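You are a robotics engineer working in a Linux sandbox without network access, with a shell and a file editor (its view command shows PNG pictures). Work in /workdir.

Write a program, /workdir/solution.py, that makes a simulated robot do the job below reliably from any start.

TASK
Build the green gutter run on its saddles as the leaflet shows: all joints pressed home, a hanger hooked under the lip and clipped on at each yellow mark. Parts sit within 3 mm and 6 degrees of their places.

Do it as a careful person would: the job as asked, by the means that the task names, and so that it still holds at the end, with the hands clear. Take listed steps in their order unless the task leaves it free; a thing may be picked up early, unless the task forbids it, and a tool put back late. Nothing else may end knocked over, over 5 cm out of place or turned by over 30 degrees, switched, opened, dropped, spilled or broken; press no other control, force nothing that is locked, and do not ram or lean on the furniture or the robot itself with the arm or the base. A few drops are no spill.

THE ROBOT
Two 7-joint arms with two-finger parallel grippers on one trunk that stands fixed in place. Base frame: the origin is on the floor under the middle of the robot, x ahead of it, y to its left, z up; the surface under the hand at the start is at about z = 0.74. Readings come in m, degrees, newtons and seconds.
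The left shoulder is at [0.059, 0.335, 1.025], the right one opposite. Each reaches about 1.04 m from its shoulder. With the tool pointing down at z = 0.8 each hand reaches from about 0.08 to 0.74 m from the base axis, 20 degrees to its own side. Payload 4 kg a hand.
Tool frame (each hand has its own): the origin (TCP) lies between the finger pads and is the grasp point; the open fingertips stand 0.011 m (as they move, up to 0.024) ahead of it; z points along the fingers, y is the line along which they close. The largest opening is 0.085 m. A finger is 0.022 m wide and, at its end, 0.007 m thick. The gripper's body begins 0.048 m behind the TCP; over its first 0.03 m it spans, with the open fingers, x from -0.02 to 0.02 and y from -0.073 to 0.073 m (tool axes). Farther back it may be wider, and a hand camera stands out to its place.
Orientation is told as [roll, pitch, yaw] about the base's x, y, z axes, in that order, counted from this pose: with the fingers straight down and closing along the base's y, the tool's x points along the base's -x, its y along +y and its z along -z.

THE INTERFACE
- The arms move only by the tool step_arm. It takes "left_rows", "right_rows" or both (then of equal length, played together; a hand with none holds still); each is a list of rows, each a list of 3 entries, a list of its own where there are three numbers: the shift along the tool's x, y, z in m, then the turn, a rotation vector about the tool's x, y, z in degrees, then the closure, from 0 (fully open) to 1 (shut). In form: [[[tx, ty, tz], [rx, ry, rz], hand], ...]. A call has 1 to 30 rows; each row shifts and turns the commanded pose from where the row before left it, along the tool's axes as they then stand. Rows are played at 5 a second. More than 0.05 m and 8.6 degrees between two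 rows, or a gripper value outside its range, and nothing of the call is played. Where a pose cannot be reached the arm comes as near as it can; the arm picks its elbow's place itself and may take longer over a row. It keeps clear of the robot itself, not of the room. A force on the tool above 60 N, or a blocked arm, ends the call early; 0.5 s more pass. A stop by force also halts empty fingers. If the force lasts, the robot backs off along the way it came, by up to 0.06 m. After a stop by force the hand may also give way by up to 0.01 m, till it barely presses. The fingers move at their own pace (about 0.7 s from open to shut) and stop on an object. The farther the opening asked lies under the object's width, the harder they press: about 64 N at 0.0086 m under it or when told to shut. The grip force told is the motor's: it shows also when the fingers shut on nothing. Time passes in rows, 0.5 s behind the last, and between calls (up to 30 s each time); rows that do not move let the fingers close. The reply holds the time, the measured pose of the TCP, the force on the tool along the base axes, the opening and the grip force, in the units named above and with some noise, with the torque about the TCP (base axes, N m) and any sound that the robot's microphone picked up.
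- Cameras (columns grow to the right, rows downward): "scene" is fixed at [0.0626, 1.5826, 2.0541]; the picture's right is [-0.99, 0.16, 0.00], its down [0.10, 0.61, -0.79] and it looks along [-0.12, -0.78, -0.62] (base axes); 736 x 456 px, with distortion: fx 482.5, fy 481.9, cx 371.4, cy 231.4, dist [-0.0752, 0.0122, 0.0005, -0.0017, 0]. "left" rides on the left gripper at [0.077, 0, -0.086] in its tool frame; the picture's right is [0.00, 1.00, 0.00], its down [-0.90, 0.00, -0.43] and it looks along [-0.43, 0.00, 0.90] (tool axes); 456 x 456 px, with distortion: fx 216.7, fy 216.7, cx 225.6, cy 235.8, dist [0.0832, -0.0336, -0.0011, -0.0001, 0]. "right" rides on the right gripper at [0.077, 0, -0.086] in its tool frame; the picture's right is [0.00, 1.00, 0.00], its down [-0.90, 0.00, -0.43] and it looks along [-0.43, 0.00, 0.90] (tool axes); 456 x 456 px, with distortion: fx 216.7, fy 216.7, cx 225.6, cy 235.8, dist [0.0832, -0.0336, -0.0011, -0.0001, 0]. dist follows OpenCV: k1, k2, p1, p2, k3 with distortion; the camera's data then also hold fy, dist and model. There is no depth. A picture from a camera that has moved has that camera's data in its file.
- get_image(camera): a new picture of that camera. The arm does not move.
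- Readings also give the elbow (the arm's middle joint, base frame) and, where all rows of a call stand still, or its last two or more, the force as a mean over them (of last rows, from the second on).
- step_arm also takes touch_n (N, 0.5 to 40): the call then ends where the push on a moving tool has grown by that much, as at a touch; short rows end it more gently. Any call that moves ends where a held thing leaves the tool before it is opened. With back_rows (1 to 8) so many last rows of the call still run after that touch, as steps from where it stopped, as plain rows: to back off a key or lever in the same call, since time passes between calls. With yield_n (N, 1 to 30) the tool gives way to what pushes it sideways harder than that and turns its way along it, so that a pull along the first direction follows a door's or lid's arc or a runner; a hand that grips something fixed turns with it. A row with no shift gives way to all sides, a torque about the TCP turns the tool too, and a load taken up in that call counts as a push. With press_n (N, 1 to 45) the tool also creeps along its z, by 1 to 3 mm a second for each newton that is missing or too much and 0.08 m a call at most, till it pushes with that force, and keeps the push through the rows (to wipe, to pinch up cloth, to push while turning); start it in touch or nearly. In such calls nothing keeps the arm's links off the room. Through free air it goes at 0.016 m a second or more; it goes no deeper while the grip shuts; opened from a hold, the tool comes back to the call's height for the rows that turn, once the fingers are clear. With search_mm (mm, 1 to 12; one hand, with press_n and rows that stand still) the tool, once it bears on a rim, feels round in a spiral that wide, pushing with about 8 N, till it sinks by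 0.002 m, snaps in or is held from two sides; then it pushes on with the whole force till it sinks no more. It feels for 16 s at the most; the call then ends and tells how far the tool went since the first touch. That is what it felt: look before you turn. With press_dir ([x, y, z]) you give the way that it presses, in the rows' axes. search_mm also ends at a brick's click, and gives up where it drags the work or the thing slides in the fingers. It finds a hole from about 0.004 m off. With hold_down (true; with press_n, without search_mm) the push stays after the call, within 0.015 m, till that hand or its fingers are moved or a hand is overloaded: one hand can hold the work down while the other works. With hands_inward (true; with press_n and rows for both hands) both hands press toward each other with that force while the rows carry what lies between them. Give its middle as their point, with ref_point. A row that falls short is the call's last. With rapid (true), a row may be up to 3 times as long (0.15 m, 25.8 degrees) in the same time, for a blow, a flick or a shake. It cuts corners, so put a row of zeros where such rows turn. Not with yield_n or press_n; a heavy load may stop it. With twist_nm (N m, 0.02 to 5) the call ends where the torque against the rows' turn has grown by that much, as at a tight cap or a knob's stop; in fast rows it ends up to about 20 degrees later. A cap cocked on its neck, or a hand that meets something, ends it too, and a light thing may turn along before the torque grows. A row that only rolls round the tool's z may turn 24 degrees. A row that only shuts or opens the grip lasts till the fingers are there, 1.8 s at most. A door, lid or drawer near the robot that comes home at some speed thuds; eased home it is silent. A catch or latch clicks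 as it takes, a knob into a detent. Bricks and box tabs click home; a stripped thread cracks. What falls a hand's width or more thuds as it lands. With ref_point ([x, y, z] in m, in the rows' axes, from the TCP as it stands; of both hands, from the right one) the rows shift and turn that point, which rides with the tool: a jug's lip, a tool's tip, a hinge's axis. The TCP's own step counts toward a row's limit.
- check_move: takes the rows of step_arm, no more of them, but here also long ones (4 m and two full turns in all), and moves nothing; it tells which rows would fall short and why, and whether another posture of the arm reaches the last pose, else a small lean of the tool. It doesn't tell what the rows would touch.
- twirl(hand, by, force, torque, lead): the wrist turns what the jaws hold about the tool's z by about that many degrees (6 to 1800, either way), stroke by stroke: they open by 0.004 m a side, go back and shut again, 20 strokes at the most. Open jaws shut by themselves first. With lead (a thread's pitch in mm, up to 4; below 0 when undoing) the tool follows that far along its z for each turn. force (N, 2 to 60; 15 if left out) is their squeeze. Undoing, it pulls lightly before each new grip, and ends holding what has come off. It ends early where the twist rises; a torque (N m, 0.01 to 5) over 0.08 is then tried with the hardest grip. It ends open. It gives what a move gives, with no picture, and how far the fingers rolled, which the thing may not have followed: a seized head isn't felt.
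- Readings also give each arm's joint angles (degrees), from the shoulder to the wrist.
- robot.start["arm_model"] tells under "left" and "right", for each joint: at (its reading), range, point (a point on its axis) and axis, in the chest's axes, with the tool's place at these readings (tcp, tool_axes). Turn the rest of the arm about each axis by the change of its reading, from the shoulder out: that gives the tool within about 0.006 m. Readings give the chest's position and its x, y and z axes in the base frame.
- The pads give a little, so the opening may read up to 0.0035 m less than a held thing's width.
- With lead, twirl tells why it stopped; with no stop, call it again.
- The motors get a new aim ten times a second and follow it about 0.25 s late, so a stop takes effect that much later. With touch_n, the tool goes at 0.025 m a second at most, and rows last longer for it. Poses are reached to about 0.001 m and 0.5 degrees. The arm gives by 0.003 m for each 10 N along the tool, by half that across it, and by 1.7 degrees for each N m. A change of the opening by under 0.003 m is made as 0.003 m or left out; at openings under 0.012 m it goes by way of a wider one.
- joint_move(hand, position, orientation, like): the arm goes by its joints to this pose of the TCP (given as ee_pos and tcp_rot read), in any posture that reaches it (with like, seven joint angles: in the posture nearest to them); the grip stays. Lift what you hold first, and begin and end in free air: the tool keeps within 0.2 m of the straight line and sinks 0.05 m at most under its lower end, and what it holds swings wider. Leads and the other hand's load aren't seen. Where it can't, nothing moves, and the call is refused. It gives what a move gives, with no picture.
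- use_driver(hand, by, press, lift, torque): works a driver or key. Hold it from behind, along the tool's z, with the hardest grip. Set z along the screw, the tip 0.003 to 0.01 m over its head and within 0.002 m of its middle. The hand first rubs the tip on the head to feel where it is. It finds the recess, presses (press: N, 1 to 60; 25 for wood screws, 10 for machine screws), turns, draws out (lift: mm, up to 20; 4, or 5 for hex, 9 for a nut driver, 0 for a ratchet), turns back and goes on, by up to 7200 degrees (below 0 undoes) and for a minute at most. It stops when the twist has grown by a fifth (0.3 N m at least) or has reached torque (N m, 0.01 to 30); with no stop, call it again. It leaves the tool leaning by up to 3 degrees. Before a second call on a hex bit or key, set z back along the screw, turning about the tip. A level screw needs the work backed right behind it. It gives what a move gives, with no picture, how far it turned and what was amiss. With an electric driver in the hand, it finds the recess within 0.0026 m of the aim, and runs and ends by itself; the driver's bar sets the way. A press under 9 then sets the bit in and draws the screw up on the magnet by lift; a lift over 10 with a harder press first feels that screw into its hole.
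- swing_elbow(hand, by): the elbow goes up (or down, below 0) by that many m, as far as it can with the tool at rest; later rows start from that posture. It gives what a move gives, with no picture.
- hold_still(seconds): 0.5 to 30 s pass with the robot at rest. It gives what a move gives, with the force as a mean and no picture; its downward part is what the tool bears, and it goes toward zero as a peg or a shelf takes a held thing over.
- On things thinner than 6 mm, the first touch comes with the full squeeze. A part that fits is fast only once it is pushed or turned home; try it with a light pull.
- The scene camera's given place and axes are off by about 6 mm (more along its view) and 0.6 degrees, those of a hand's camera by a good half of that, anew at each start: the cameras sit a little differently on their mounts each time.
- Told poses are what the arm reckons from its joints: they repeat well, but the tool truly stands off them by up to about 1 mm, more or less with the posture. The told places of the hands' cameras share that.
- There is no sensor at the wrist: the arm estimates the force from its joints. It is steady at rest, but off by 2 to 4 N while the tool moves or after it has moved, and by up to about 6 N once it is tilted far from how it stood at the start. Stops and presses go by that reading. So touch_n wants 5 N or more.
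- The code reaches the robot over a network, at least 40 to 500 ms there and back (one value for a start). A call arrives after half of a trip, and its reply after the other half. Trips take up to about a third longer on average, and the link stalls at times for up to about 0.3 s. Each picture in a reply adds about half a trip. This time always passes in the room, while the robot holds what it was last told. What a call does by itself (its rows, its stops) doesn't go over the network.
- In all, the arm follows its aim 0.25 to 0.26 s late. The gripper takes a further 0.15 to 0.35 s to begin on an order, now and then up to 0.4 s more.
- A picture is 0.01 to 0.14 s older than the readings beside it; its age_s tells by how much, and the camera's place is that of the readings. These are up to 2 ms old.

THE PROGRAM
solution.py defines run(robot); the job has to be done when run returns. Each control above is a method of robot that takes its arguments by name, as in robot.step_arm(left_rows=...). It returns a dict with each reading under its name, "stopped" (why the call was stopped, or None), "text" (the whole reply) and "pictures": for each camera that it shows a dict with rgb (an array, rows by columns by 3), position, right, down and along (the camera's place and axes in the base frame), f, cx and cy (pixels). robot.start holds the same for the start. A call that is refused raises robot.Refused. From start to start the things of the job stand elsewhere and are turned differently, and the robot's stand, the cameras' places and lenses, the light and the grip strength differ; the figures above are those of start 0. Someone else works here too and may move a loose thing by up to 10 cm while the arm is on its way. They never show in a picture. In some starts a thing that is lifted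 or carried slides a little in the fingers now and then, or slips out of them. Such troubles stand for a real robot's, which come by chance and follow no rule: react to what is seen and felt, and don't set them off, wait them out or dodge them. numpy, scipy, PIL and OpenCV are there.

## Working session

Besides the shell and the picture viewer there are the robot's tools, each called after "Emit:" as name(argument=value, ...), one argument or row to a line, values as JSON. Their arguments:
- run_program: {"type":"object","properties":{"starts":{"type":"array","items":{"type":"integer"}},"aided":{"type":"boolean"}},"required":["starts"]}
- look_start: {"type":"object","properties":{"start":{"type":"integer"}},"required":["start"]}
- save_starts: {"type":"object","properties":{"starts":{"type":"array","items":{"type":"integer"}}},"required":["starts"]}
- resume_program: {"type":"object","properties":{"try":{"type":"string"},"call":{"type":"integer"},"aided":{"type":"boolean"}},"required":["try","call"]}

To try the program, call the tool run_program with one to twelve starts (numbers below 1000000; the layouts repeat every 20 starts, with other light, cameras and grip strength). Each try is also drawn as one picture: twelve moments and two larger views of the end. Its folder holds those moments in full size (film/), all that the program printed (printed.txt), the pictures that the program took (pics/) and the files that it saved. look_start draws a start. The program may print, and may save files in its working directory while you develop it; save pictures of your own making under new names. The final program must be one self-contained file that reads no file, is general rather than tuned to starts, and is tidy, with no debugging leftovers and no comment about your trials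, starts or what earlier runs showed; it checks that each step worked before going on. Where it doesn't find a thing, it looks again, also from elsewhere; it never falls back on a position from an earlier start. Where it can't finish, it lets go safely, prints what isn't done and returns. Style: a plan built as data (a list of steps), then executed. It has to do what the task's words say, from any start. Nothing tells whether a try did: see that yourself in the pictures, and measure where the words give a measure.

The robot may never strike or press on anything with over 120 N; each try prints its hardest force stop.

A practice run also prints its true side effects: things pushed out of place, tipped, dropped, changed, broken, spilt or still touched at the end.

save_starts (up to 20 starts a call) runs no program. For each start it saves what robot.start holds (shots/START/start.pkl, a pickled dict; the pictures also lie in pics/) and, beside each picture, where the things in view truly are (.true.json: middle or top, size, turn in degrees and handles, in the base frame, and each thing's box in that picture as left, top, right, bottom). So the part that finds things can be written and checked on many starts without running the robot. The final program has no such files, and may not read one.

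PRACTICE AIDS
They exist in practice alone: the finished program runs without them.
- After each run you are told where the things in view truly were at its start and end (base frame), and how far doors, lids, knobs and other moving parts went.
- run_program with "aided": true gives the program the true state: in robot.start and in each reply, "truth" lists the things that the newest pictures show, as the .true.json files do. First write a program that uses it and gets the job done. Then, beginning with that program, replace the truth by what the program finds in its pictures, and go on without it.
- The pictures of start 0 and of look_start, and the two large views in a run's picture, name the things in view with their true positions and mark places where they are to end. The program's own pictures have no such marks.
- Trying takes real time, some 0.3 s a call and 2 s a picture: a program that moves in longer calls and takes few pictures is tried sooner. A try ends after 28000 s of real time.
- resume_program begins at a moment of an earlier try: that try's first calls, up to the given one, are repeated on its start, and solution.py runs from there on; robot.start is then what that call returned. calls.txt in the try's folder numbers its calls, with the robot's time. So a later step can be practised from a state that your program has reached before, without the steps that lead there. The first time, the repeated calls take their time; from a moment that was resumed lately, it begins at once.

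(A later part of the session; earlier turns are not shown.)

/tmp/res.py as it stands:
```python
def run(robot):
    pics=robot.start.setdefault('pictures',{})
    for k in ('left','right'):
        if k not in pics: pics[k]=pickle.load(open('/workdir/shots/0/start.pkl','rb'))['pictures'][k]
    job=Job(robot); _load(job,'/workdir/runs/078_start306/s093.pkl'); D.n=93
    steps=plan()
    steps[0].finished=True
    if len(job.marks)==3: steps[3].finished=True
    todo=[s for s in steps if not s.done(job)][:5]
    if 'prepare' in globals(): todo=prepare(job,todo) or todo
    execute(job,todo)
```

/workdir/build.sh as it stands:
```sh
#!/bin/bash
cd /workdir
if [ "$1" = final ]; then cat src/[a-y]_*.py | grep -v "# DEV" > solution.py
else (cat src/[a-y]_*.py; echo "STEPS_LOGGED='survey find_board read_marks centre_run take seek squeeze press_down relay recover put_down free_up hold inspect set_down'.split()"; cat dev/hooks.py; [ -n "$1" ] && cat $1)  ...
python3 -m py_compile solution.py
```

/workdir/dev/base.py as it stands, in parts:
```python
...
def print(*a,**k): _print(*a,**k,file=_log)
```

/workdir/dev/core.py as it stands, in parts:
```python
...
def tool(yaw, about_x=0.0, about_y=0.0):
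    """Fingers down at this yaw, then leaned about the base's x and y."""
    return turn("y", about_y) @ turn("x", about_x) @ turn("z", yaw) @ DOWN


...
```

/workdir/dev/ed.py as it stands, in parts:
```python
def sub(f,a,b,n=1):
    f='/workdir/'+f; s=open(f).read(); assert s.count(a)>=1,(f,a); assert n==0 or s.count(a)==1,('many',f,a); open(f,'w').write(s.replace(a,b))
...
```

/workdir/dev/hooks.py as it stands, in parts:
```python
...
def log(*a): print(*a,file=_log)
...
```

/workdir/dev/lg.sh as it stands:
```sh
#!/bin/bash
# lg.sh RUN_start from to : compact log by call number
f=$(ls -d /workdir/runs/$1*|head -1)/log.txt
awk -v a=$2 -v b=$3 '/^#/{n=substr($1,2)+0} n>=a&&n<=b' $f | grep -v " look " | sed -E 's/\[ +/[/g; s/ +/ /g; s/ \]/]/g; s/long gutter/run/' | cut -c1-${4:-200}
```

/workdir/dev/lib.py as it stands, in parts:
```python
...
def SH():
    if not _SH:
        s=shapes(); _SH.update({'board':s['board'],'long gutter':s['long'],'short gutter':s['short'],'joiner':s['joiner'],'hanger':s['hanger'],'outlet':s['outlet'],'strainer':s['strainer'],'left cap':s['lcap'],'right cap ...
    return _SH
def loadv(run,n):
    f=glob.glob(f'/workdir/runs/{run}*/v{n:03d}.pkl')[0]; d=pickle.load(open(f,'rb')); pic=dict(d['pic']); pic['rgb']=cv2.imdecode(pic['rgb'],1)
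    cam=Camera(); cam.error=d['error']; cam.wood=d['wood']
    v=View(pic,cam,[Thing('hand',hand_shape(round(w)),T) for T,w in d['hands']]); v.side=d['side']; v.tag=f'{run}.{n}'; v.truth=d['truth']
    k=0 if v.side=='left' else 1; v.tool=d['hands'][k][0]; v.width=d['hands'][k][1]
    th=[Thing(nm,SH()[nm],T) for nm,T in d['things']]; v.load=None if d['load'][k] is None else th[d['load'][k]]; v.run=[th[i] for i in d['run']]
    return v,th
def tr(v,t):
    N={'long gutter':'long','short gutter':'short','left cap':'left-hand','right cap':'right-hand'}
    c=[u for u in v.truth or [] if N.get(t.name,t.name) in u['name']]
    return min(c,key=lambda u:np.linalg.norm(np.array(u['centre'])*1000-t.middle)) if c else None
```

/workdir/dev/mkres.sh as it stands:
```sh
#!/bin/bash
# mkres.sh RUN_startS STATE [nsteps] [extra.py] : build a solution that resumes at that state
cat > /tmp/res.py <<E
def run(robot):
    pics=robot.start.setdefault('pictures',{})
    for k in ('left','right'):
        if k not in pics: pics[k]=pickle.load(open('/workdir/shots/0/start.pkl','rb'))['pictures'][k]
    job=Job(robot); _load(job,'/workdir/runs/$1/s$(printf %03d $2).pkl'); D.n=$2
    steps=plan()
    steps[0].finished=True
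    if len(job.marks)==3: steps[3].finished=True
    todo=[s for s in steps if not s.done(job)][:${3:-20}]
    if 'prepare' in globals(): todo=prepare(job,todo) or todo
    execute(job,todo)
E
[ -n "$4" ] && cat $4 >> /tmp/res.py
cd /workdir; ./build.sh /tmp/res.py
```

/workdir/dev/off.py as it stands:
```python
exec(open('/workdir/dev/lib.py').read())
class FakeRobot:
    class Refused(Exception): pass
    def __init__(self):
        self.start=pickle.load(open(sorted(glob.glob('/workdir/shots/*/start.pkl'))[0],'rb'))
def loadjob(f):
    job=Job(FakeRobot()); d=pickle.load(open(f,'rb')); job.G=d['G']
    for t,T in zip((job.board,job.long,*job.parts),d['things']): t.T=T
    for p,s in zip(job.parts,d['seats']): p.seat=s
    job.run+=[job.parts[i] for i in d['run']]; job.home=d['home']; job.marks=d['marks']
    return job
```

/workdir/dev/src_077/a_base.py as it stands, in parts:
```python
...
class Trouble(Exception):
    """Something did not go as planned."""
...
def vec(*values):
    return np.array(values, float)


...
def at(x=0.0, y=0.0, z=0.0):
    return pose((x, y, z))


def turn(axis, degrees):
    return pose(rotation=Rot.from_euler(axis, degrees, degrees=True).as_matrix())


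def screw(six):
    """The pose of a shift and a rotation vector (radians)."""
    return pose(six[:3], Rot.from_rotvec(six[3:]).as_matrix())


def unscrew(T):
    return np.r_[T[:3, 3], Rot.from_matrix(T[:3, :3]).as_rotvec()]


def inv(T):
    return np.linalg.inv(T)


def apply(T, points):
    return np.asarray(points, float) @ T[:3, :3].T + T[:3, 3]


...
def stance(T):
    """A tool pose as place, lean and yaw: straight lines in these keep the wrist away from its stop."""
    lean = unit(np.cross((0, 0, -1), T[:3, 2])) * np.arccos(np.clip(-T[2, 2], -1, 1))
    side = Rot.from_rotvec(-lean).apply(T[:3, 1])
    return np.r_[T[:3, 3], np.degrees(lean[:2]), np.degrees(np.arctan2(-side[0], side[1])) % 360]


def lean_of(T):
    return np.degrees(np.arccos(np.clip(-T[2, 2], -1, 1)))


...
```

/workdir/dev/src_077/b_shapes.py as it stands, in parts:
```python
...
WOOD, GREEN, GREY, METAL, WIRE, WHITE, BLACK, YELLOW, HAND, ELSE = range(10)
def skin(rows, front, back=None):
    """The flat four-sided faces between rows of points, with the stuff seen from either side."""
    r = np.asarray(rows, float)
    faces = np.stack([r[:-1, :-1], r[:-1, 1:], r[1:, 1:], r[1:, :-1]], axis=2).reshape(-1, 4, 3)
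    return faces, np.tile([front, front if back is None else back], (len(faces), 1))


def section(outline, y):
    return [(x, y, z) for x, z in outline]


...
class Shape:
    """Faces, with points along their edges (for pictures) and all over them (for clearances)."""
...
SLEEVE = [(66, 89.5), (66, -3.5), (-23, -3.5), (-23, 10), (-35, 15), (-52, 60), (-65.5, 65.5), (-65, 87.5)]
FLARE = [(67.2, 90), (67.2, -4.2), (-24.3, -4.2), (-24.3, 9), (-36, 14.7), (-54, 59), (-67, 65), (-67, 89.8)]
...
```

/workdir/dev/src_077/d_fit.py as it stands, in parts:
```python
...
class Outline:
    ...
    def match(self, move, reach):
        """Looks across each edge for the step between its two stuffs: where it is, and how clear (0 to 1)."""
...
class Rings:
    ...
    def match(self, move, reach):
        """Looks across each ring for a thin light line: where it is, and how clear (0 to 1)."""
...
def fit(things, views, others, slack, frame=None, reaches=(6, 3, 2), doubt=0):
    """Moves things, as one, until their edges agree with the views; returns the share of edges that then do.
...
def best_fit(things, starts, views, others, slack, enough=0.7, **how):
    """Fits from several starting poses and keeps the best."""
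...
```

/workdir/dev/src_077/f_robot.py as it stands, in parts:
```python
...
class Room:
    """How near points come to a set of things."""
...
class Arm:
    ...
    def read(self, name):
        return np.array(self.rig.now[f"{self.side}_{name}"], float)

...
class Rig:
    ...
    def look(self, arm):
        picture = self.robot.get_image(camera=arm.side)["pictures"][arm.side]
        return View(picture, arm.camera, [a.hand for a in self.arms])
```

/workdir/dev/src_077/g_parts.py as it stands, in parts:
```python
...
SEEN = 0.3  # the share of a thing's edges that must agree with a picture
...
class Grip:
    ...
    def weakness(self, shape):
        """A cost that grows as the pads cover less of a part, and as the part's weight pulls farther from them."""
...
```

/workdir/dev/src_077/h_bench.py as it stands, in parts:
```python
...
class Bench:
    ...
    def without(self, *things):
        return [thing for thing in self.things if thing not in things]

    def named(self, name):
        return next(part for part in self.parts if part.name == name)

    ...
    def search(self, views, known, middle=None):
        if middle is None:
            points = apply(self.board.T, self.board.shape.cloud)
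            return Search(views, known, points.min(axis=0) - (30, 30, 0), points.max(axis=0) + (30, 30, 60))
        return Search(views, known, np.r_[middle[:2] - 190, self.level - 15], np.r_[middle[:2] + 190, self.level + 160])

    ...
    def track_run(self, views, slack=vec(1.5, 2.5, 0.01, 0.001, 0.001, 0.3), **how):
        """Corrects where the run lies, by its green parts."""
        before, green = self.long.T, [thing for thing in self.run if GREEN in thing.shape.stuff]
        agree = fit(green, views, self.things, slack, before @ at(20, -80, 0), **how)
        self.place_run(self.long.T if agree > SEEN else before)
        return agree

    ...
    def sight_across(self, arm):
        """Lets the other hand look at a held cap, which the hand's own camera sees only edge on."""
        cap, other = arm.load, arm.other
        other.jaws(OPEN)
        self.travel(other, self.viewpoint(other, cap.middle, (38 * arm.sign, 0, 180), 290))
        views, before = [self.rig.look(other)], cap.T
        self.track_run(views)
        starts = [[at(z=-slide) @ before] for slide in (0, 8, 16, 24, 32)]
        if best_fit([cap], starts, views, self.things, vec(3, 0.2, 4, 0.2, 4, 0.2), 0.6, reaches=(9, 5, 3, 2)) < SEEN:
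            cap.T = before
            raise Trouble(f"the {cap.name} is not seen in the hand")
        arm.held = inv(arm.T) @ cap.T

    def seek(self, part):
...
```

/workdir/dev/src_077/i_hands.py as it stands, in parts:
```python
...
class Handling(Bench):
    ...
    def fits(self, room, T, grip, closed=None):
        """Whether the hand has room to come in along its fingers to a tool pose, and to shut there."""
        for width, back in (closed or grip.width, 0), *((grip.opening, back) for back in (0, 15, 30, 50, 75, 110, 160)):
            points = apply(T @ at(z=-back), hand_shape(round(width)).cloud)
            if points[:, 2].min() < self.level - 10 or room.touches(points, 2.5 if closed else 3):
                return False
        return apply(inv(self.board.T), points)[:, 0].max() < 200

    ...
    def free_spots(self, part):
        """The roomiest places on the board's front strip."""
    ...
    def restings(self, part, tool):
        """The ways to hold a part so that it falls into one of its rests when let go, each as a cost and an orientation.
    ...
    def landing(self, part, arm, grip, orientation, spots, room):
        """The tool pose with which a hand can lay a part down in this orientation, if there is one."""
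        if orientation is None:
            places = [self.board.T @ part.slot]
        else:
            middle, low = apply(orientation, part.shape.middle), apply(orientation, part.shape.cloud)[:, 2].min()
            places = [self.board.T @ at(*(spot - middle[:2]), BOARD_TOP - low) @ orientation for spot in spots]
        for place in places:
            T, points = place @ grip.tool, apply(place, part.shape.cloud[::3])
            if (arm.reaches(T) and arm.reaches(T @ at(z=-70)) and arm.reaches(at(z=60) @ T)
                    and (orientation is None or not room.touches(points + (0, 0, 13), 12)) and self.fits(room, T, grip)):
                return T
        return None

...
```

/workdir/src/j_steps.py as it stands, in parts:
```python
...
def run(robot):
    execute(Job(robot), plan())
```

```bash
cd /workdir; sed -n 75,160p src/b_shapes.py
```

```text
    def gap(self, A, B):
        """How far the shape's farthest point moves from one pose to the other. A round shape's spin doesn't count."""
        points = self.cloud[::7] * (0, 0, 1) if self.is_round else self.cloud[::7]
        return np.linalg.norm(apply(A, points) - apply(B, points), axis=1).max()


GUTTER = [(64.5, 89.5), (62.5, 83), (62.5, 0.5), (-19, 0), (-20, 12), (-30.5, 16.5), (-35.5, 23.5), (-40.5, 35),
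          (-45.5, 51), (-49.5, 60), (-55, 65.5), (-61.5, 68.5), (-63, 80.5), (-54, 87), (-53, 80.5)]
SLEEVE = [(66, 89.5), (66, -3.5), (-23, -3.5), (-23, 10), (-35, 15), (-52, 60), (-65.5, 65.5), (-65, 87.5)]
FLARE = [(67.2, 90), (67.2, -4.2), (-24.3, -4.2), (-24.3, 9), (-36, 14.7), (-54, 59), (-67, 65), (-67, 89.8)]
STRAP = [(-57.2, 22.1), (-62.3, 15.4), (-58.3, 5.4), (0.9, -0.6), (13.4, 27.9), (24.8, 26.3), (39, 21.7), (45.7, 1.9),
         (52.9, 1.3), (58.1, 4.3), (58.9, 29.6), (62.7, 29.9), (61.7, 19), (63.7, 15.2)]
TUBE = [(21, 0), (22.8, 0), (23.9, 31), (29.3, 31), (29.3, 33), (22.5, 33), (21, 0)]
CAGE = [(0, 0), (18.1, 0.5), (20.1, 18), (26.5, 22.6), (27.3, 55.7), (7.3, 75.5), (0, 75.5)]
LONG, SHORT, JOINER = 160.2, 95.0, 30.1  # half their lengths
HOLE, HOLE_RADIUS = (21.7, 20.0), 24.5
BOARD_X, BOARD_Y, BOARD_TOP = (-249.5, 108.5), (-549.7, 349.3), -36.0  # in the long gutter's frame


def gutter_shape(half, hole=None):
    pieces = [sheet(GUTTER[:3], -half, half, GREEN, GREY), sheet(GUTTER[3:], -half, half, GREEN, GREY)]
    if hole is None:
        return Shape(*pieces, sheet(GUTTER[2:4], -half, half, GREEN, GREY))
    (back, _), (front, _) = GUTTER[2:4]
    a = np.linspace(0, np.pi, 17)
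    xs, ys = hole[0] + HOLE_RADIUS * np.cos(a), HOLE_RADIUS * np.sin(a)
    line = [(x, 0) for x in (back, *xs, front)]
    rims = [[(x, hole[1] + sign * y, 0) for (x, _), y in zip(line, (0, *ys, 0))] for sign in (-1, 1)]
    return Shape(*pieces, skin([section(line, -half), rims[0]], GREEN, GREY),
                 skin([rims[1], section(line, half)], GREEN, GREY))


def joiner_shape():
    return Shape(skin([section(FLARE, -JOINER), section(SLEEVE, -25.3), section(SLEEVE, 25.3), section(FLARE, JOINER)], GREEN))


def cap_shape(inward):
    """Its plate lies at y = 0."""
    ring = [*SLEEVE, SLEEVE[0]]
    return Shape(skin([section([(0, 70)] * len(ring), 0), section(ring, 0)], GREEN),
                 skin([section(SLEEVE, 0), section(SLEEVE, 9.7 * inward), section(FLARE, 14 * inward)], GREEN))


def hanger_shape():
    bolt = lathe([(0, -2.75), (3.4, -2.75), (3.4, 2.75), (1.9, 2.75), (1.9, 85), (0, 85)], BLACK, 8)
    return Shape(sheet(STRAP, -11.2, 11.2, METAL), moved(at(-28.7, 0, 35.7) @ turn("y", 107.4), bolt), spacing=3)


def outlet_shape():
    return Shape(lathe(TUBE, WHITE), is_round=True)


def strainer_shape():
    return Shape(lathe(CAGE, WIRE), is_round=True, rings=[(26.3, 56), (20, 19.5)])


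def board_shape():
    """The board with its saddles and the caps' slots, in the frame of a long gutter that lies in its place."""
    pieces = [box(*BOARD_X, *BOARD_Y, BOARD_TOP - 12, BOARD_TOP, WOOD)]
    for y in (105, -105, -253, -317):
        pieces += [box(-33, 77, y - 15, y + 15, BOARD_TOP, 0, WOOD), box(-33, -23.5, y - 15, y + 15, 0, 9, WOOD),
                   box(67.5, 77, y - 15, y + 15, 0, 9, WOOD)]
    for y in (280.5, 255.5, -452.5, -477.5):
        pieces.append(box(-27, 73, y - 4, y + 4, BOARD_TOP, -20, WOOD))
    return Shape(*pieces)


def fingertip(width):
    """How far the fingertips stand ahead of the TCP."""
    return np.sqrt(57 ** 2 - (width / 2 - 5.1) ** 2) - 32.3


@cache
def hand_shape(width):
    """The gripper at this opening, in its tool frame. Outlines are given in y and the distance behind the TCP."""
    y, h = width / 2, -fingertip(width)
    elbow = vec(56, 56) + vec(17, 19) * width / 85
    links = [([(y, h), (y + 7, h), (y + 12, h + 38), (y, h + 38)], 11),
             ([(y + 1, h + 38), (y + 13, h + 37), (y + 31, h + 48), elbow, elbow + (-4, 12), (30, 92), (y + 4, h + 50)], 14),
             ([(y + 2, h + 44), (y + 12, h + 42), (y + 15, h + 50), (19, 80), (7, 78)], 19.5)]
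    pieces = [moved(turn("z", side) @ turn("x", 180), block(outline, -half, half, HAND))
              for outline, half in links for side in (90, -90)]
    return Shape(*pieces, box(-12, 12, -22, 22, -60, -48, HAND), box(-20, 20, -33, 33, -80, -56, HAND), box(-30, 30, -37, 37, -100, -78, HAND),
                 lathe([(0, -98), (39, -98), (45, -160), (48, -310)], HAND, 12), box(-55, -30, -16, 16, -120, -82, HAND),
                 box(35, 100, -22, 22, -120, -92, HAND), spacing=5)
```

```bash
cd /workdir; dev/lg.sh 083_start313 616 632 190 | grep -v "^ fit.* run "; cat > /tmp/a.py <<'E'
exec(open('/workdir/dev/off.py').read())
job=loadjob('runs/083_start313/s638.pkl')
for name,sg in (('right cap',1),('left cap',-1)):
  cap=job.named(name)
  if cap in job.run: job.run.remove(cap)
  cap.T=at(*(job.G+(-165,-406 if sg>0 else 200,-35)))@turn('x',90*sg)@at(0,0,-43)
  room=Room(job.without(cap)); whole=Room(job.things); spots=job.free_spots(cap)
  for grip in cap.pinches:
    T=cap.T@grip.tool
    if lean_of(T)>61: continue
    rs=[r for r in job.restings(cap,grip.tool) if r[1] is None]
    if not rs or grip.weakness(cap.shape)>=90: continue
    if not(job.fits(room,T,grip) and job.fits(whole,T,grip,grip.width+8)): continue
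    L=[job.board.T@at(x)@cap.slot@grip.tool for x in (0,-15,-30,-45,15,30)]
    print(name,grip.tool[:3,3],f'w{grip.weakness(cap.shape):.0f}',stance(T)[3:].round(),stance(L[0])[3:].round(),[int(job.fits(room,l,grip)) for l in L])
E
python3 /tmp/a.py | sed -E 's/ +/ /g; s/True/T/g; s/False/F/g' | head -70
```

```text
#616 [1166] R[-164.4 -410.3 176.7][9.9 -0.2 90.1] F[0 3 0] w85.1 d0.4 
 best 0.04 n461 [0.03, 0.01, 0.04, 0.01, 0.02, 0.02, 0.04, 0.03] right cap [-214.8 -418.5 10.1] [0. 0. 60.2] err[-49.8 -12.5 39.1] y0.0 t180
 best 0.75 n486 [0.75] right cap [-165.6 -405.6 -29.4] [88.9 -0.6 -0.5] moved[49.2 12.8 -39.6] err[-0.6 0.4 -0.4] y0.0 t180
--- free_up ['right cap'] real 1925
--- relay ['right cap'] real 1925
#618 can_pass right True [-100. -407.8 -3.7 -1.1 -0.6 89.5] [-98.6 -407.3 -5. 0. 0. 89.9]
#619 [1180] R[-99.9 -406.5 41.6][-1. -0.5 89.7] F[0 4 0] w85.1 d0.8 
 fit 0.78 n109 right cap [-165.7 -404.9 -29.4] [88.9 -0.5 -0.6] moved[-0. 0.8 0.] err[-0.7 1.1 -0.4] y0.0 t180
#621 [1182] R[-99.8 -406.6 41.9][-1. -0.5 89.6] F[0 3 0] w16.8 d0.3 
#622 [1183] R[-100.8 -406.5 38.3][-1. -0.6 89.1] F[-1 3 3] w16.8 d0.5 
#623 [1186] R[-100.4 -407. -3.8][-1. -0.5 89.7] F[0 2 2] w16.8 d0.4 
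#624 [1187] R[-100.5 -406.9 -3.4][-1.1 -0.3 89.7] F[-1 2 2] w3.6 d0.7 
--- set_down ['right'] real 1940
#625 [1189] R[-98.8 -406.9 50.5][-0.1 -0.1 90.2] F[-2 1 0] w2.0 d0.3 
#626 [1192] R[-98.2 -407.1 -3.4][0.1 0.6 89.9] F[1 1 1] w3.6 d3.2 stopped in row 3 (right hand): the force on the tool changed by as much as was asked; the 
#627 [1193] R[-98.3 -407.1 -3.3][0.1 0.6 89.9] F[0 1 1] w3.6 d0.1 
#628 [1194] R[-98.3 -407.3 -2.6][0. 0.8 89.9] F[0 2 0] w13.9 d0.8 stopped in row 1 (right hand): the force on the tool passed its limit at 60 N (the reading 
!!! set_down Trouble a move was stopped: stopped in row 1 (right hand): the force on the tool passed its limit at 60 N (the readings are from after the stop); the commanded pose is now the m
!!! relay Trouble a move was stopped: stopped in row 1 (right hand): the force on the tool passed its limit at 60 N (the readings are from after the stop); the commanded pose is now the meas
!!! free_up Trouble a move was stopped: stopped in row 1 (right hand): the force on the tool passed its limit at 60 N (the readings are from after the stop); the commanded pose is now the me
!!! take Trouble a move was stopped: stopped in row 1 (right hand): the force on the tool passed its limit at 60 N (the readings are from after the stop); the commanded pose is now the measu
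!!! put_cap Trouble a move was stopped: stopped in row 1 (right hand): the force on the tool passed its limit at 60 N (the readings are from after the stop); the commanded pose is now the me
--- recover [] real 1953
#629 [1195] R[-98.3 -407.4 -2.6][0. 0.8 89.8] F[0 1 0] w18.2 d0.1 
#630 [1197] R[-97.8 -407.2 67.4][0. 0.8 89.8] F[-1 3 0] w18.2 d0.5 
#631 [1198] L[-33.5 60.3 199.9][0.4 -0.3 179.7] F[-1 0 -3] w85.1 d1.6 R[-97.4 -406.9 138.3][0. 0.7 89.8] F[0 4 -1] w18.2 d0.6 
#632 [1200] R[-97.4 -406.9 138.4][0. 0.8 89.8] F[0 4 -1] w85.1 d0.1 
--- centre_run [6] real 1958
--- inspect [] real 1958
right cap [66. 28.8 64.8] w38 [45. 0. 90.] [-45. 0. 90.] [0, 0, 0, 0, 0, 0]
right cap [66. 28.8 64.8] w38 [ 45. 0. 270.] [-45. 0. 270.] [0, 0, 0, 0, 0, 0]
right cap [66. 33.25 59. ] w52 [30. 0. 90.] [-60. 0. 90.] [0, 0, 0, 0, 0, 0]
right cap [66. 33.25 59. ] w52 [ 30. 0. 270.] [-60. 0. 270.] [0, 0, 0, 0, 0, 0]
right cap [66. 28.8 89.8] w40 [45. 0. 90.] [-45. 0. 90.] [0, 0, 1, 1, 1, 1]
right cap [66. 28.8 89.8] w40 [ 45. 0. 270.] [-45. 0. 270.] [0, 0, 0, 0, 0, 1]
right cap [66. 33.25 84. ] w57 [30. 0. 90.] [-60. 0. 90.] [0, 0, 0, 0, 0, 0]
right cap [66. 33.25 84. ] w57 [ 30. 0. 270.] [-60. 0. 270.] [0, 0, 0, 0, 0, 0]
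left cap [ 66. -28.8 64.8] w38 [-45. -0. 90.] [45. -0. 90.] [0, 0, 0, 0, 0, 0]
left cap [ 66. -28.8 64.8] w38 [-45. -0. 270.] [ 45. -0. 270.] [0, 0, 0, 0, 0, 0]
left cap [ 66. -28.8 89.8] w40 [-45. -0. 90.] [45. -0. 90.] [0, 0, 0, 0, 0, 1]
left cap [ 66. -28.8 89.8] w40 [-45. -0. 270.] [ 45. -0. 270.] [0, 0, 1, 1, 1, 1]
```

```bash
cd /workdir; cat > /tmp/a.py <<'E'
exec(open('/workdir/dev/lib.py').read())
import re
def views_of(run):
    L=open(f'{run}/log.txt').read().split('\n'); n=0; out=[]
    for i,l in enumerate(L):
        m=re.match(r'#(\d+) look',l)
        if m: n=int(m[1])
        if l.strip().startswith('best') and ' cap ' in l and 'moved' in l and re.search(r'n\d{2,3} \[0\.\d+\] ',l) and 't90' in l: out.append((n,'right cap' if 'right cap' in l else 'left cap'))
    return out
data=[]
for run in sorted(glob.glob('runs/083_*')+glob.glob('runs/078_*')+glob.glob('runs/077_*')):
  for n,name in views_of(run)[:2]:
    v,th=loadv(run[5:],n); cap=[t for t in th if t.name==name][0]
    fit(v.run[:3],[v],th,vec(1.5,2.5,.01,.001,.001,.3))
    if tr(v,cap) is None: continue
    data.append((v,th,cap,cap.T,np.array(tr(v,cap)['centre'])*1000,name))
print(len(data))
def shape(inward,db,df,y0):
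    P=[(66,89.5-db),*SLEEVE[1:-1],(-65,87.5-df)]; ring=[*P,P[0]]
    return Shape(skin([section([(0, 70)] * len(ring), y0*inward), section(ring, y0*inward)], GREEN),
                 skin([section(P, y0*inward), section(SLEEVE, 9.7 * inward), section(FLARE, 14 * inward)], GREEN))
for db,df,y0,slack in [(0,0,0,'t'),(0,0,0,'f'),(0,0,0,'r'),(2,0,0,'t'),(3,1,0,'t'),(2,1,1,'t'),(0,0,1,'t'),(2,0,0,'r')]:
  S={'left cap':shape(-1,db,df,y0),'right cap':shape(1,db,df,y0)}
  sl=dict(t=vec(3,.2,4,.2,4,.2),f=vec(3,2,4,2,4,1),r=vec(3,.2,4,2,4,.2))[slack]
  out={'left cap':[],'right cap':[]}
  for v,th,cap,b,t,name in data:
    cap.T=b; cap.shape=S[name]
    r=fit([cap],[v],th,sl,reaches=(9,5,3,2)); e=apply(cap.T,SH()[name].middle)-t
    out[name].append((r,e[0],e[2],Rot.from_matrix(cap.T[:3,:3]).as_euler("xyz",degrees=True)[1]))
  print(db,df,y0,slack,*[f'| {np.mean(o,0)} sd{np.std(o,0)[1:]}' for o in out.values()])
E
python3 /tmp/a.py | sed -E 's/ +/ /g'
```

```text
36
0 0 0 t | [ 0.79 0.55 -1.79 -0.32] sd[0.79 1.1 0.32] | [ 0.76 0.44 -0.74 -0.4 ] sd[0.61 0.92 0.5 ]
0 0 0 f | [ 0.8 0.51 -1.75 -0.27] sd[0.79 1.15 0.28] | [ 0.79 0.27 -1.16 -0.01] sd[0.61 1.26 0.31]
0 0 0 r | [ 0.79 0.52 -1.55 -0.33] sd[0.8 1.11 0.29] | [ 0.79 0.29 -0.86 -0.07] sd[0.61 0.93 0.31]
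2 0 0 t | [ 0.79 0.7 -1.02 -0.83] sd[0.76 1.12 0.29] | [ 0.79 0.48 -0.4 -0.64] sd[0.62 0.91 0.33]
3 1 0 t | [ 0.78 0.65 -0.52 -0.84] sd[0.8 1.13 0.27] | [ 0.78 0.34 0.03 -0.36] sd[0.62 1. 0.4 ]
2 1 1 t | [ 0.78 0.52 -0.21 -0.61] sd[0.82 1.12 0.29] | [ 0.77 0.22 0.3 -0.13] sd[0.63 1.03 0.41]
0 0 1 t | [ 0.79 0.52 -1.17 -0.41] sd[0.8 1.13 0.31] | [ 0.78 0.35 -0.31 -0.31] sd[0.62 0.9 0.47]
2 0 0 r | [ 0.79 0.7 -1.02 -0.86] sd[0.8 1.1 0.31] | [ 0.79 0.43 -0.39 -0.55] sd[0.61 0.94 0.31]
```

```bash
cd /workdir; python3 - <<'E'
exec(open('dev/ed.py').read())
sub('src/h_bench.py',"""        views, before = [self.rig.look(other)], cap.T
        self.track_run(views)
        starts = [[at(z=-slide) @ before] for slide in (0, 8, 16, 24, 32)]
        if best_fit([cap], starts, views, self.things, vec(3, 0.2, 4, 0.2, 4, 0.2), 0.6, reaches=(9, 5, 3, 2)) < SEEN:
            cap.T = before
            raise Trouble(f"the {cap.name} is not seen in the hand")
        arm.held = inv(arm.T) @ cap.T
""","""        views, before, middle = [self.rig.look(other)], cap.T, at(*cap.shape.middle)
        self.track_run(views)
        starts = [[at(z=-slide) @ before] for slide in (0, 8, 16, 24, 32)]
        if best_fit([cap], starts, views, self.things, vec(3, 0.2, 4, 2, 4, 0.2), 0.6, reaches=(9, 5, 3, 2)) < SEEN:
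            cap.T = before
            raise Trouble(f"the {cap.name} is not seen in the hand")
        slide = unscrew(inv(before @ middle) @ cap.T @ middle) * (1, 0, 1, 0, 1, 0)  # the pads keep it in its plane
        cap.T = before @ middle @ screw(slide) @ inv(middle)
        arm.held = inv(arm.T) @ cap.T
""")
sub('src/i_hands.py',"places = [self.board.T @ part.slot]","places = [self.board.T @ at(x) @ part.slot for x in (0, -30, 30)]")
E
dev/sum.sh 083_start314 110 | grep -A8 "press the outlet" | head -14;  dev/sum.sh 083_start316 110 | grep -A14 "press the joiner" | head -24
```

```text
#203 === press the outlet into its hole (state 203)
#229 !!! put_outlet Trouble the outlet does not go in
#229 --- recover []
#231 --- put_down ['left']
#244 === press the outlet into its hole (state 244)
#244 --- seek ['outlet']
#252 best 0.82  outlet [-164.7 14.4 -20.9] [-0. 0. 121.6] err[0.3 -0.6 -0.9] y-45.0 t0
#285 === set the strainer into the outlet (state 285)
#309 === press on the left cap (state 309)
#339 === press on the right cap (state 339)
#372 === set the run in its place on the saddles (state 372)
#23 === press the joiner onto the long gutter (state 23)
#54 !!! put_joiner Trouble a joint has come apart
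#54 --- recover []
#99 === press the joiner onto the long gutter (state 99)
#99 --- seek ['joiner']
#108 best 0.45  joiner [4.3 -205.4 10.6] [-0.1 0. 0.1] err[1.3 -1.4 -0.4] y0.0 t90
#108 best 0.55  joiner [4. -205.2 8.7] [-0.2 -0.4 0. ] moved[-0.3 0.2 -1.9] err[1. -1.2 -2.3] y0.0 t90
#144 === press the short gutter into the joiner (state 144)
#187 === find the yellow marks (state 187)
#195 === hook and clip on hanger 1 (state 195)
#231 === hook and clip on hanger 2 (state 231)
#270 === hook and clip on hanger 3 (state 270)
#308 === press the outlet into its hole (state 308)
#344 === set the strainer into the outlet (state 344)
#368 === press on the left cap (state 368)
#399 === press on the right cap (state 399)
#429 === set the run in its place on the saddles (state 429)
```

```bash
cd /workdir; dev/lg.sh 083_start314 212 232 170; echo; dev/lg.sh 083_start316 38 56 190 | grep -v "^ fit"
```

```text
#212 [392] L[-120.1 135.2 3.5][-0.8 -10. 174.6] F[-1 -2 1] w72.4 d0.2 
#213 [394] L[-120.2 135.3 3.6][-0.8 -10. 174.6] F[-1 -1 1] w55.6 d0.2 
#215 [399] L[21.1 20.2 137.1][-0.2 -9.8 180.1] F[-1 -1 2] w55.6 d0.8 
 follow 0.79 [-4.1 -2.1 0.8] outlet [19.4 20.1 116.8] [-0.2 -0.5 0.1] err[-0.6 0.1 -2.2] y-45.0 t2
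 fit 0.41 n347 run [1.7 1.4 43.4] [0. 0. -0.1] moved[1.5 0.5 -0.] err[-0.3 -0.6 -1.6] y-90.0 t0
#217 [402] L[24.7 21.8 96.9][0.2 -9.2 180.] F[0 -1 2] w55.6 d1.1 
#218 [403] L[24.2 22.2 98.2][-0.4 -9.3 179.6] F[-1 -1 1] w55.6 d0.9 
 follow 0.87 [0. -0.1 0.1] outlet [22.3 22.1 77.8] [-0.3 -0.1 -0.4] err[-0.7 0.1 -2.2] y-45.0 t2
 fit 0.16 n273 run [3.2 1.4 43.4] [0. 0. -0.2] moved[1.5 0. -0.] err[1.2 -0.6 -1.6] y-90.0 t0
#220 [404] L[25. 20.8 98.][0.2 -9.1 180.] F[-1 0 1] w55.6 d0.7 
#221 [405] L[24.8 21.8 98.4][0.2 -9.1 180.] F[-1 0 0] w55.6 d0.6 
 follow 0.87 [0.2 -0.2 0.1] outlet [22.6 21.9 77.8] [0.2 -0. 0.] err[-1.4 -0.1 -2.2] y-45.0 t2
 fit 0.31 n271 run [3.2 1.5 43.4] [0. 0. -0.2] moved[1.5 0.1 -0.] err[1.2 -0.5 -1.6] y-90.0 t0
#223 [408] L[26.9 21.2 43.3][-0.1 -9.5 179.5] F[2 -1 2] w55.6 d1.1 
#224 [410] L[26.4 22.2 44.4][-0.2 -9.1 180.1] F[1 -1 2] w55.6 d0.8 
 follow 0.61 [-1. -0. 0.] outlet [24.2 22.1 24.8] [-0.2 -0. 0.1] err[0.2 0.1 -6.2] y-45.0 t3
 fit 0.26 n109 run [2.9 2.9 43.4] [0. 0. -0.2] moved[-0.3 1.3 0.] err[0.9 0.9 -1.6] y-90.0 t0
#226 [411] L[26.5 20.8 43.5][0.1 -8.9 179.7] F[1 -1 1] w55.6 d0.7 
#227 [412] L[26. 22.1 43.3][0.1 -9. 179.7] F[1 -1 0] w55.6 d0.7 
#228 [414] L[26.3 21.2 23.7][0.1 -8.9 179.7] F[0 1 2] w55.6 d16.5 stopped in row 1 (left hand): the force on the tool changed by as much as was asked; the c 
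#229 [415] L[26.4 21.1 23.7][-0. -8.9 179.7] F[0 1 2] w55.6 d0.1 
!!! put_outlet Trouble the outlet does not go in
--- recover [] real 825
#230 [419] L[19.4 21. 137.2][-0.2 -10. 180.1] F[2 1 -2] w55.6 d1.9 
#231 [420] L[19.4 21.1 137.][-0.2 -9.9 180.1] F[2 1 -2] w55.6 d0.6 R[-139.8 -549.5 245.4][-0.1 0.4 179.9] F[0 3 -3] w0.0 d0.8 
--- put_down ['left'] real 833
--- set_down ['left'] real 833
#232 [424] L[-161.7 15.2 53.4][-0.2 -9.2 180.1] F[1 2 1] w55.6 d0.9 

#38 [125] R[-63.7 -213.2 91.8][0. -0.2 270.1] F[-1 -2 -1] w2.0 d0.1 
#39 [127] L[9.7 174.6 -5.1][-0. -0.1 89.6] F[0 -1 1] w85.1 d0.6 
#40 [130] R[-63.8 -175.8 92.4][0.4 0. 270.1] F[-1 0 1] w2.0 d0.8 
#41 [133] L[8.9 132.1 -5.3][-0.2 0. 89.5] F[1 3 1] w85.1 d0.6 R[-63.1 -218.1 92.7][0.4 -0.1 270.] F[1 2 3] w2.0 d1.2 
#42 [135] R[-64. -218.4 96.3][0.3 0.3 270.] F[2 2 1] w2.0 d1.0 
--- squeeze ['joiner'] real 338
#43 [137] L[9.2 132.5 -5.6][-0.2 -0.1 89.4] F[1 5 0] w85.1 d2.4 R[-62.6 -216.8 96.2][-0.1 0.2 269.8] F[2 -4 1] w2.0 d3.0 
#44 [138] L[9.5 131.8 -6.][-0.3 -0.1 89.3] F[0 7 1] w85.1 d4.3 R[-62.8 -217.2 96.4][-0.3 0.2 269.7] F[2 -6 0] w2.0 d3.8 
#45 [140] L[9.6 131.1 -6.1][-0.4 -0.1 89.3] F[0 12 0] w85.1 d7.6 R[-63. -218.1 95.9][-0.2 0.2 269.7] F[1 -8 1] w2.0 d5.6 
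#46 [141] L[9.5 130.8 -6.2][-0.6 -0.1 89.3] F[0 16 0] w85.1 d10.7 R[-62.7 -218.2 96.2][-0.2 0.3 269.7] F[0 -10 1] w2.0 d6.2 
#47 [143] L[9.3 130.3 -6.4][-0.8 -0.2 89.1] F[0 21 1] w85.1 d13.9 R[-62.7 -218.5 96.2][-0.2 0.3 269.8] F[0 -11 1] w2.0 d7.0 
#48 [144] L[9.4 130.1 -6.4][-0.9 -0.2 89.1] F[0 24 1] w85.1 d16.5 R[-62.6 -218.5 96.2][-0.2 0.3 269.8] F[0 -13 1] w2.0 d8.6 
#49 [146] L[9.7 128.7 -6.5][-1. -0.2 89.] F[-1 27 2] w85.1 d18.5 R[-62.5 -218.4 95.9][-0.4 0.2 269.8] F[0 -15 2] w2.0 d10.1 heard: snap
#50 [148] L[9.5 128.5 -6.3][-1.1 0. 89.] F[0 2 1] w85.1 d0.3 R[-62.1 -218.7 95.7][-0.3 0.3 270.] F[2 0 0] w2.0 d0.5 
#51 [149] L[9.2 128.3 -6.4][-1.3 0. 89.1] F[-1 11 2] w85.1 d6.6 
#52 [151] R[-62.2 -218.4 96.2][-0.3 0.2 270.] F[1 1 1] w18.2 d0.4 
#53 [153] R[-62.2 -217.7 166.8][-0.3 0.2 270.] F[3 3 1] w18.2 d0.7 
#54 [155] L[9.5 138.3 -6.2][-1. -0.1 89.] F[-1 0 0] w85.1 d0.5 heard: pop
!!! put_joiner Trouble a joint has come apart
--- recover [] real 380
#55 [156] L[8.6 139.8 63.9][-1. -0.2 88.9] F[0 1 0] w85.1 d0.9 
#56 [158] L[8.3 140.3 138.7][-1. -0.2 88.9] F[0 1 1] w85.1 d1.4 R[-62.1 -217.8 166.4][-0.3 0.3 270.] F[3 2 0] w18.2 d0.3 
```

```bash
cd /workdir; dev/mkres.sh 083_start313 638 5
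```

```text
(no output)
```

Emit:
resume_program(
  try="083_start313",
  call=638,
  aided=true,
)

```text
start 313: the program ran to its end; ended at 2064 s after 257 calls; force stops 1, the hardest at 60 N; side effects: none; picture: runs/084_start313/film.png
truly, at the start (base frame, m): long green gutter middle [0.52, 0.1, 0.833], turned -90.0 degrees; hidden hanger middle [0.357, 0.09, 0.773], turned -90.0 degrees; hidden hanger middle [0.365, 0.031, 0.773], turned -104.0 degrees; hidden hanger middle [0.357, -0.06, 0.773], turned -90.0 degrees; wire leaf strainer middle [0.52, 0.439, 0.789], turned 147.0 degrees; green slip joiner middle [0.357, -0.156, 0.799], turned 0.0 degrees; short green gutter middle [0.357, -0.33, 0.797], turned 0.0 degrees; green left-hand end cap middle [0.522, 0.368, 0.8], turned -180.0 degrees; green right-hand end cap middle [0.522, -0.365, 0.8], turned 0.0 degrees; drop outlet middle [0.393, 0.153, 0.768], turned -84.0 degrees; clip middle [0.42, -0.06, 0.774], turned to -6.0 degrees (shut -6.0, open 25.0); gutter kit board middle [0.45, 0.0, 0.768], turned -90.0 degrees; gutter leaflet middle [0.849, 0.138, 0.873], turned -105.0 degrees
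truly, at the end (base frame, m): long green gutter middle [0.52, 0.098, 0.833], turned -90.0 degrees; hidden hanger middle [0.523, 0.212, 0.871], turned -90.0 degrees; hidden hanger middle [0.523, 0.022, 0.871], turned -90.0 degrees; hidden hanger middle [0.523, -0.167, 0.87], turned -90.0 degrees; wire leaf strainer middle [0.543, 0.117, 0.81], turned 176.0 degrees; green slip joiner middle [0.52, -0.063, 0.831], turned 0.0 degrees; short green gutter middle [0.52, -0.159, 0.833], turned 0.0 degrees; green left-hand end cap middle [0.52, 0.254, 0.831], turned 180.0 degrees; green right-hand end cap middle [0.504, -0.431, 0.767], turned 1.0 degrees; drop outlet middle [0.542, 0.118, 0.777], turned -75.0 degrees; orange crew t-shirt middle [0.783, -0.302, 0.784], its own corners (two of the hem, then the upper outer ends) [[0.877, -0.294, 0.743], [0.773, -0.321, 0.742], [0.864, -0.173, 0.752], [0.852, -0.362, 0.741]], the middle of its top edge [0.673, -0.27, 0.744], 12% lying open; gutter kit board middle [0.45, 0.0, 0.768], turned -90.0 degrees; folded crew t-shirt middle [0.649, -0.615, 0.769], turned -88.0 degrees; folded crew t-shirt middle [0.666, -0.609, 0.749], turned -91.0 degrees
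truly, parts that move: clip turns from -6 (shut) to 25 (open) degrees: -6 at the start, -6 to 2.2 on the way, -1.7 at the end; clip turns from -6 (shut) to 25 (open) degrees: -3.9 at the start, -3.9 to -3.9 on the way, -3.9 at the end; clip turns from -6 (shut) to 25 (open) degrees: -3.9 at the start, -3.9 to -3.9 on the way, -3.9 at the end; clip turns from -6 (shut) to 25 (open) degrees: -1.7 at the start, -1.7 to -1.7 on the way, -1.7 at the end
press on the right cap: the right cap is not in sight
press on the right cap: the right cap is not in sight
press on the right cap: the right cap is not in sight
press on the right cap: the right cap is not in sight
press on the right cap: the right cap is not in sight
not done: press on the right cap; set the run in its place on the saddles
```

```bash
cd /workdir; dev/lg.sh 084_start313 638 672 190 | grep -v "^ fit.* run "
```

```text
#639 can_pass right True [-98.4 -452.1 -7. 45.1 0.4 89.7] [38.8 -444.7 57. -45. 0.1 89.9]
#640 [1215] R[-98.1 -483.8 24.4][45.2 0.6 89.7] F[1 0 0] w85.1 d0.4 
 fit 0.61 n119 right cap [-165.5 -407.6 -28.] [90.1 0.6 0.1] moved[-1.1 -2.5 -0.] err[-0.5 -1.6 1.] y0.0 t180
#642 [1217] R[-98.1 -483.8 24.8][45.1 0.6 89.7] F[1 0 0] w17.2 d0.4 
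#643 [1218] R[-98.4 -484.8 22.8][45.1 0.6 89.7] F[-1 -2 2] w17.2 d0.9 
#644 [1219] R[-99.1 -483.8 22.9][45. 0.6 90.4] F[1 0 2] w17.2 d0.4 
#645 [1222] R[-100. -454.1 -6.9][45. 0.6 90.4] F[0 0 -1] w17.2 d0.7 
#646 [1223] R[-100. -454. -6.5][45. 0.6 89.9] F[1 1 0] w3.6 d0.9 
--- set_down ['right'] real 1503
#647 [1228] R[37.6 -443.5 112.8][-45.3 -0.1 90.] F[-2 0 -1] w2.6 d1.8 
#648 [1230] R[38.6 -444. 79.8][-45.2 -0. 89.9] F[-2 2 0] w2.6 d25.1 stopped in row 2 (right hand): the force on the tool changed by as much as was asked; the 
#649 [1248] R[45.1 -443.6 79.1][-44.8 3. 86.] F[-4 5 5] w3.3 d6.5 
#650 [1249] R[44.9 -443.7 79.1][-44.9 3. 86.] F[-4 5 5] w2.6 d0.2 
#651 [1250] R[44.8 -443.4 79.1][-44.8 2.9 86.1] F[-3 1 -3] w16.8 d0.4 
#652 [1252] R[48.5 -381.9 138.3][-44.8 2.9 86.1] F[0 1 -3] w16.8 d4.9 
--- inspect [] real 1560
#653 [1258] L[-114.4 149.9 167.3][0. -24.9 180.] F[-1 -2 0] w85.1 d0.8 R[-114.8 -202.1 161.9][-0.2 -25.1 180.1] F[0 2 0] w16.8 d5.5 
#656 [1260] L[-33.1 59.4 199.9][0.3 -0.1 180.1] F[0 -1 -1] w85.1 d1.2 R[-32.9 -342.8 196.][-0.1 -0. 180.1] F[0 2 -4] w16.8 d4.8 
 fit 0.88 n908 board [-69.3 -100.7 -20.5] [0. -0. -0.1] moved[-0.1 -0.1 -0.] 
--- seek ['right cap'] real 1571
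#659 [1264] R[-33.1 -342.5 196.][-0.1 -0. 180.1] F[0 2 -4] w85.1 d4.7 
#660 [1268] R[-23.1 -458.2 172.5][-10. 0. 269.9] F[0 2 -2] w85.1 d4.5 
#662 [1273] R[-139.9 -461.5 141.1][-0.1 -24.8 179.9] F[-1 1 0] w85.1 d0.7 
#664 [1277] R[-17.2 -460.4 176.][-0.3 9.9 180.] F[-2 2 -2] w85.1 d0.9 
#666 [1280] R[-22.3 -466.7 176.8][10.3 -0.2 89.8] F[-1 1 -1] w85.1 d0.5 
 best 0.04 n493 [0.03, 0.03, 0.04, 0.04, 0.04, 0.04, 0.03, 0.04] right cap [12.8 -495.3 10.1] [0. -0. 4.] err[28.8 35.7 31.1] y1.0 t178
 best 0.18 n461 [0.14, 0.18, 0.15, 0.17, 0.13, 0.16, 0.08, 0.17, 0.15] right cap [-21.3 -541.3 -29.6] [-83.7 -16. 59.8] moved[-34.1 -46. -39.8] err[-5.3 -10.3 -8.6] y1.0 t178
#668 [1297] L[-69. 255. 177.][-10.2 -0.3 270.] F[-1 0 1] w85.1 d1.1 
#670 [1301] L[-153.7 249.3 159.2][0.4 -14.7 179.7] F[0 0 0] w85.1 d0.7 
#672 [1304] L[-63.8 250.3 175.5][-0.2 10.1 180.1] F[1 1 0] w85.1 d1.4 
```

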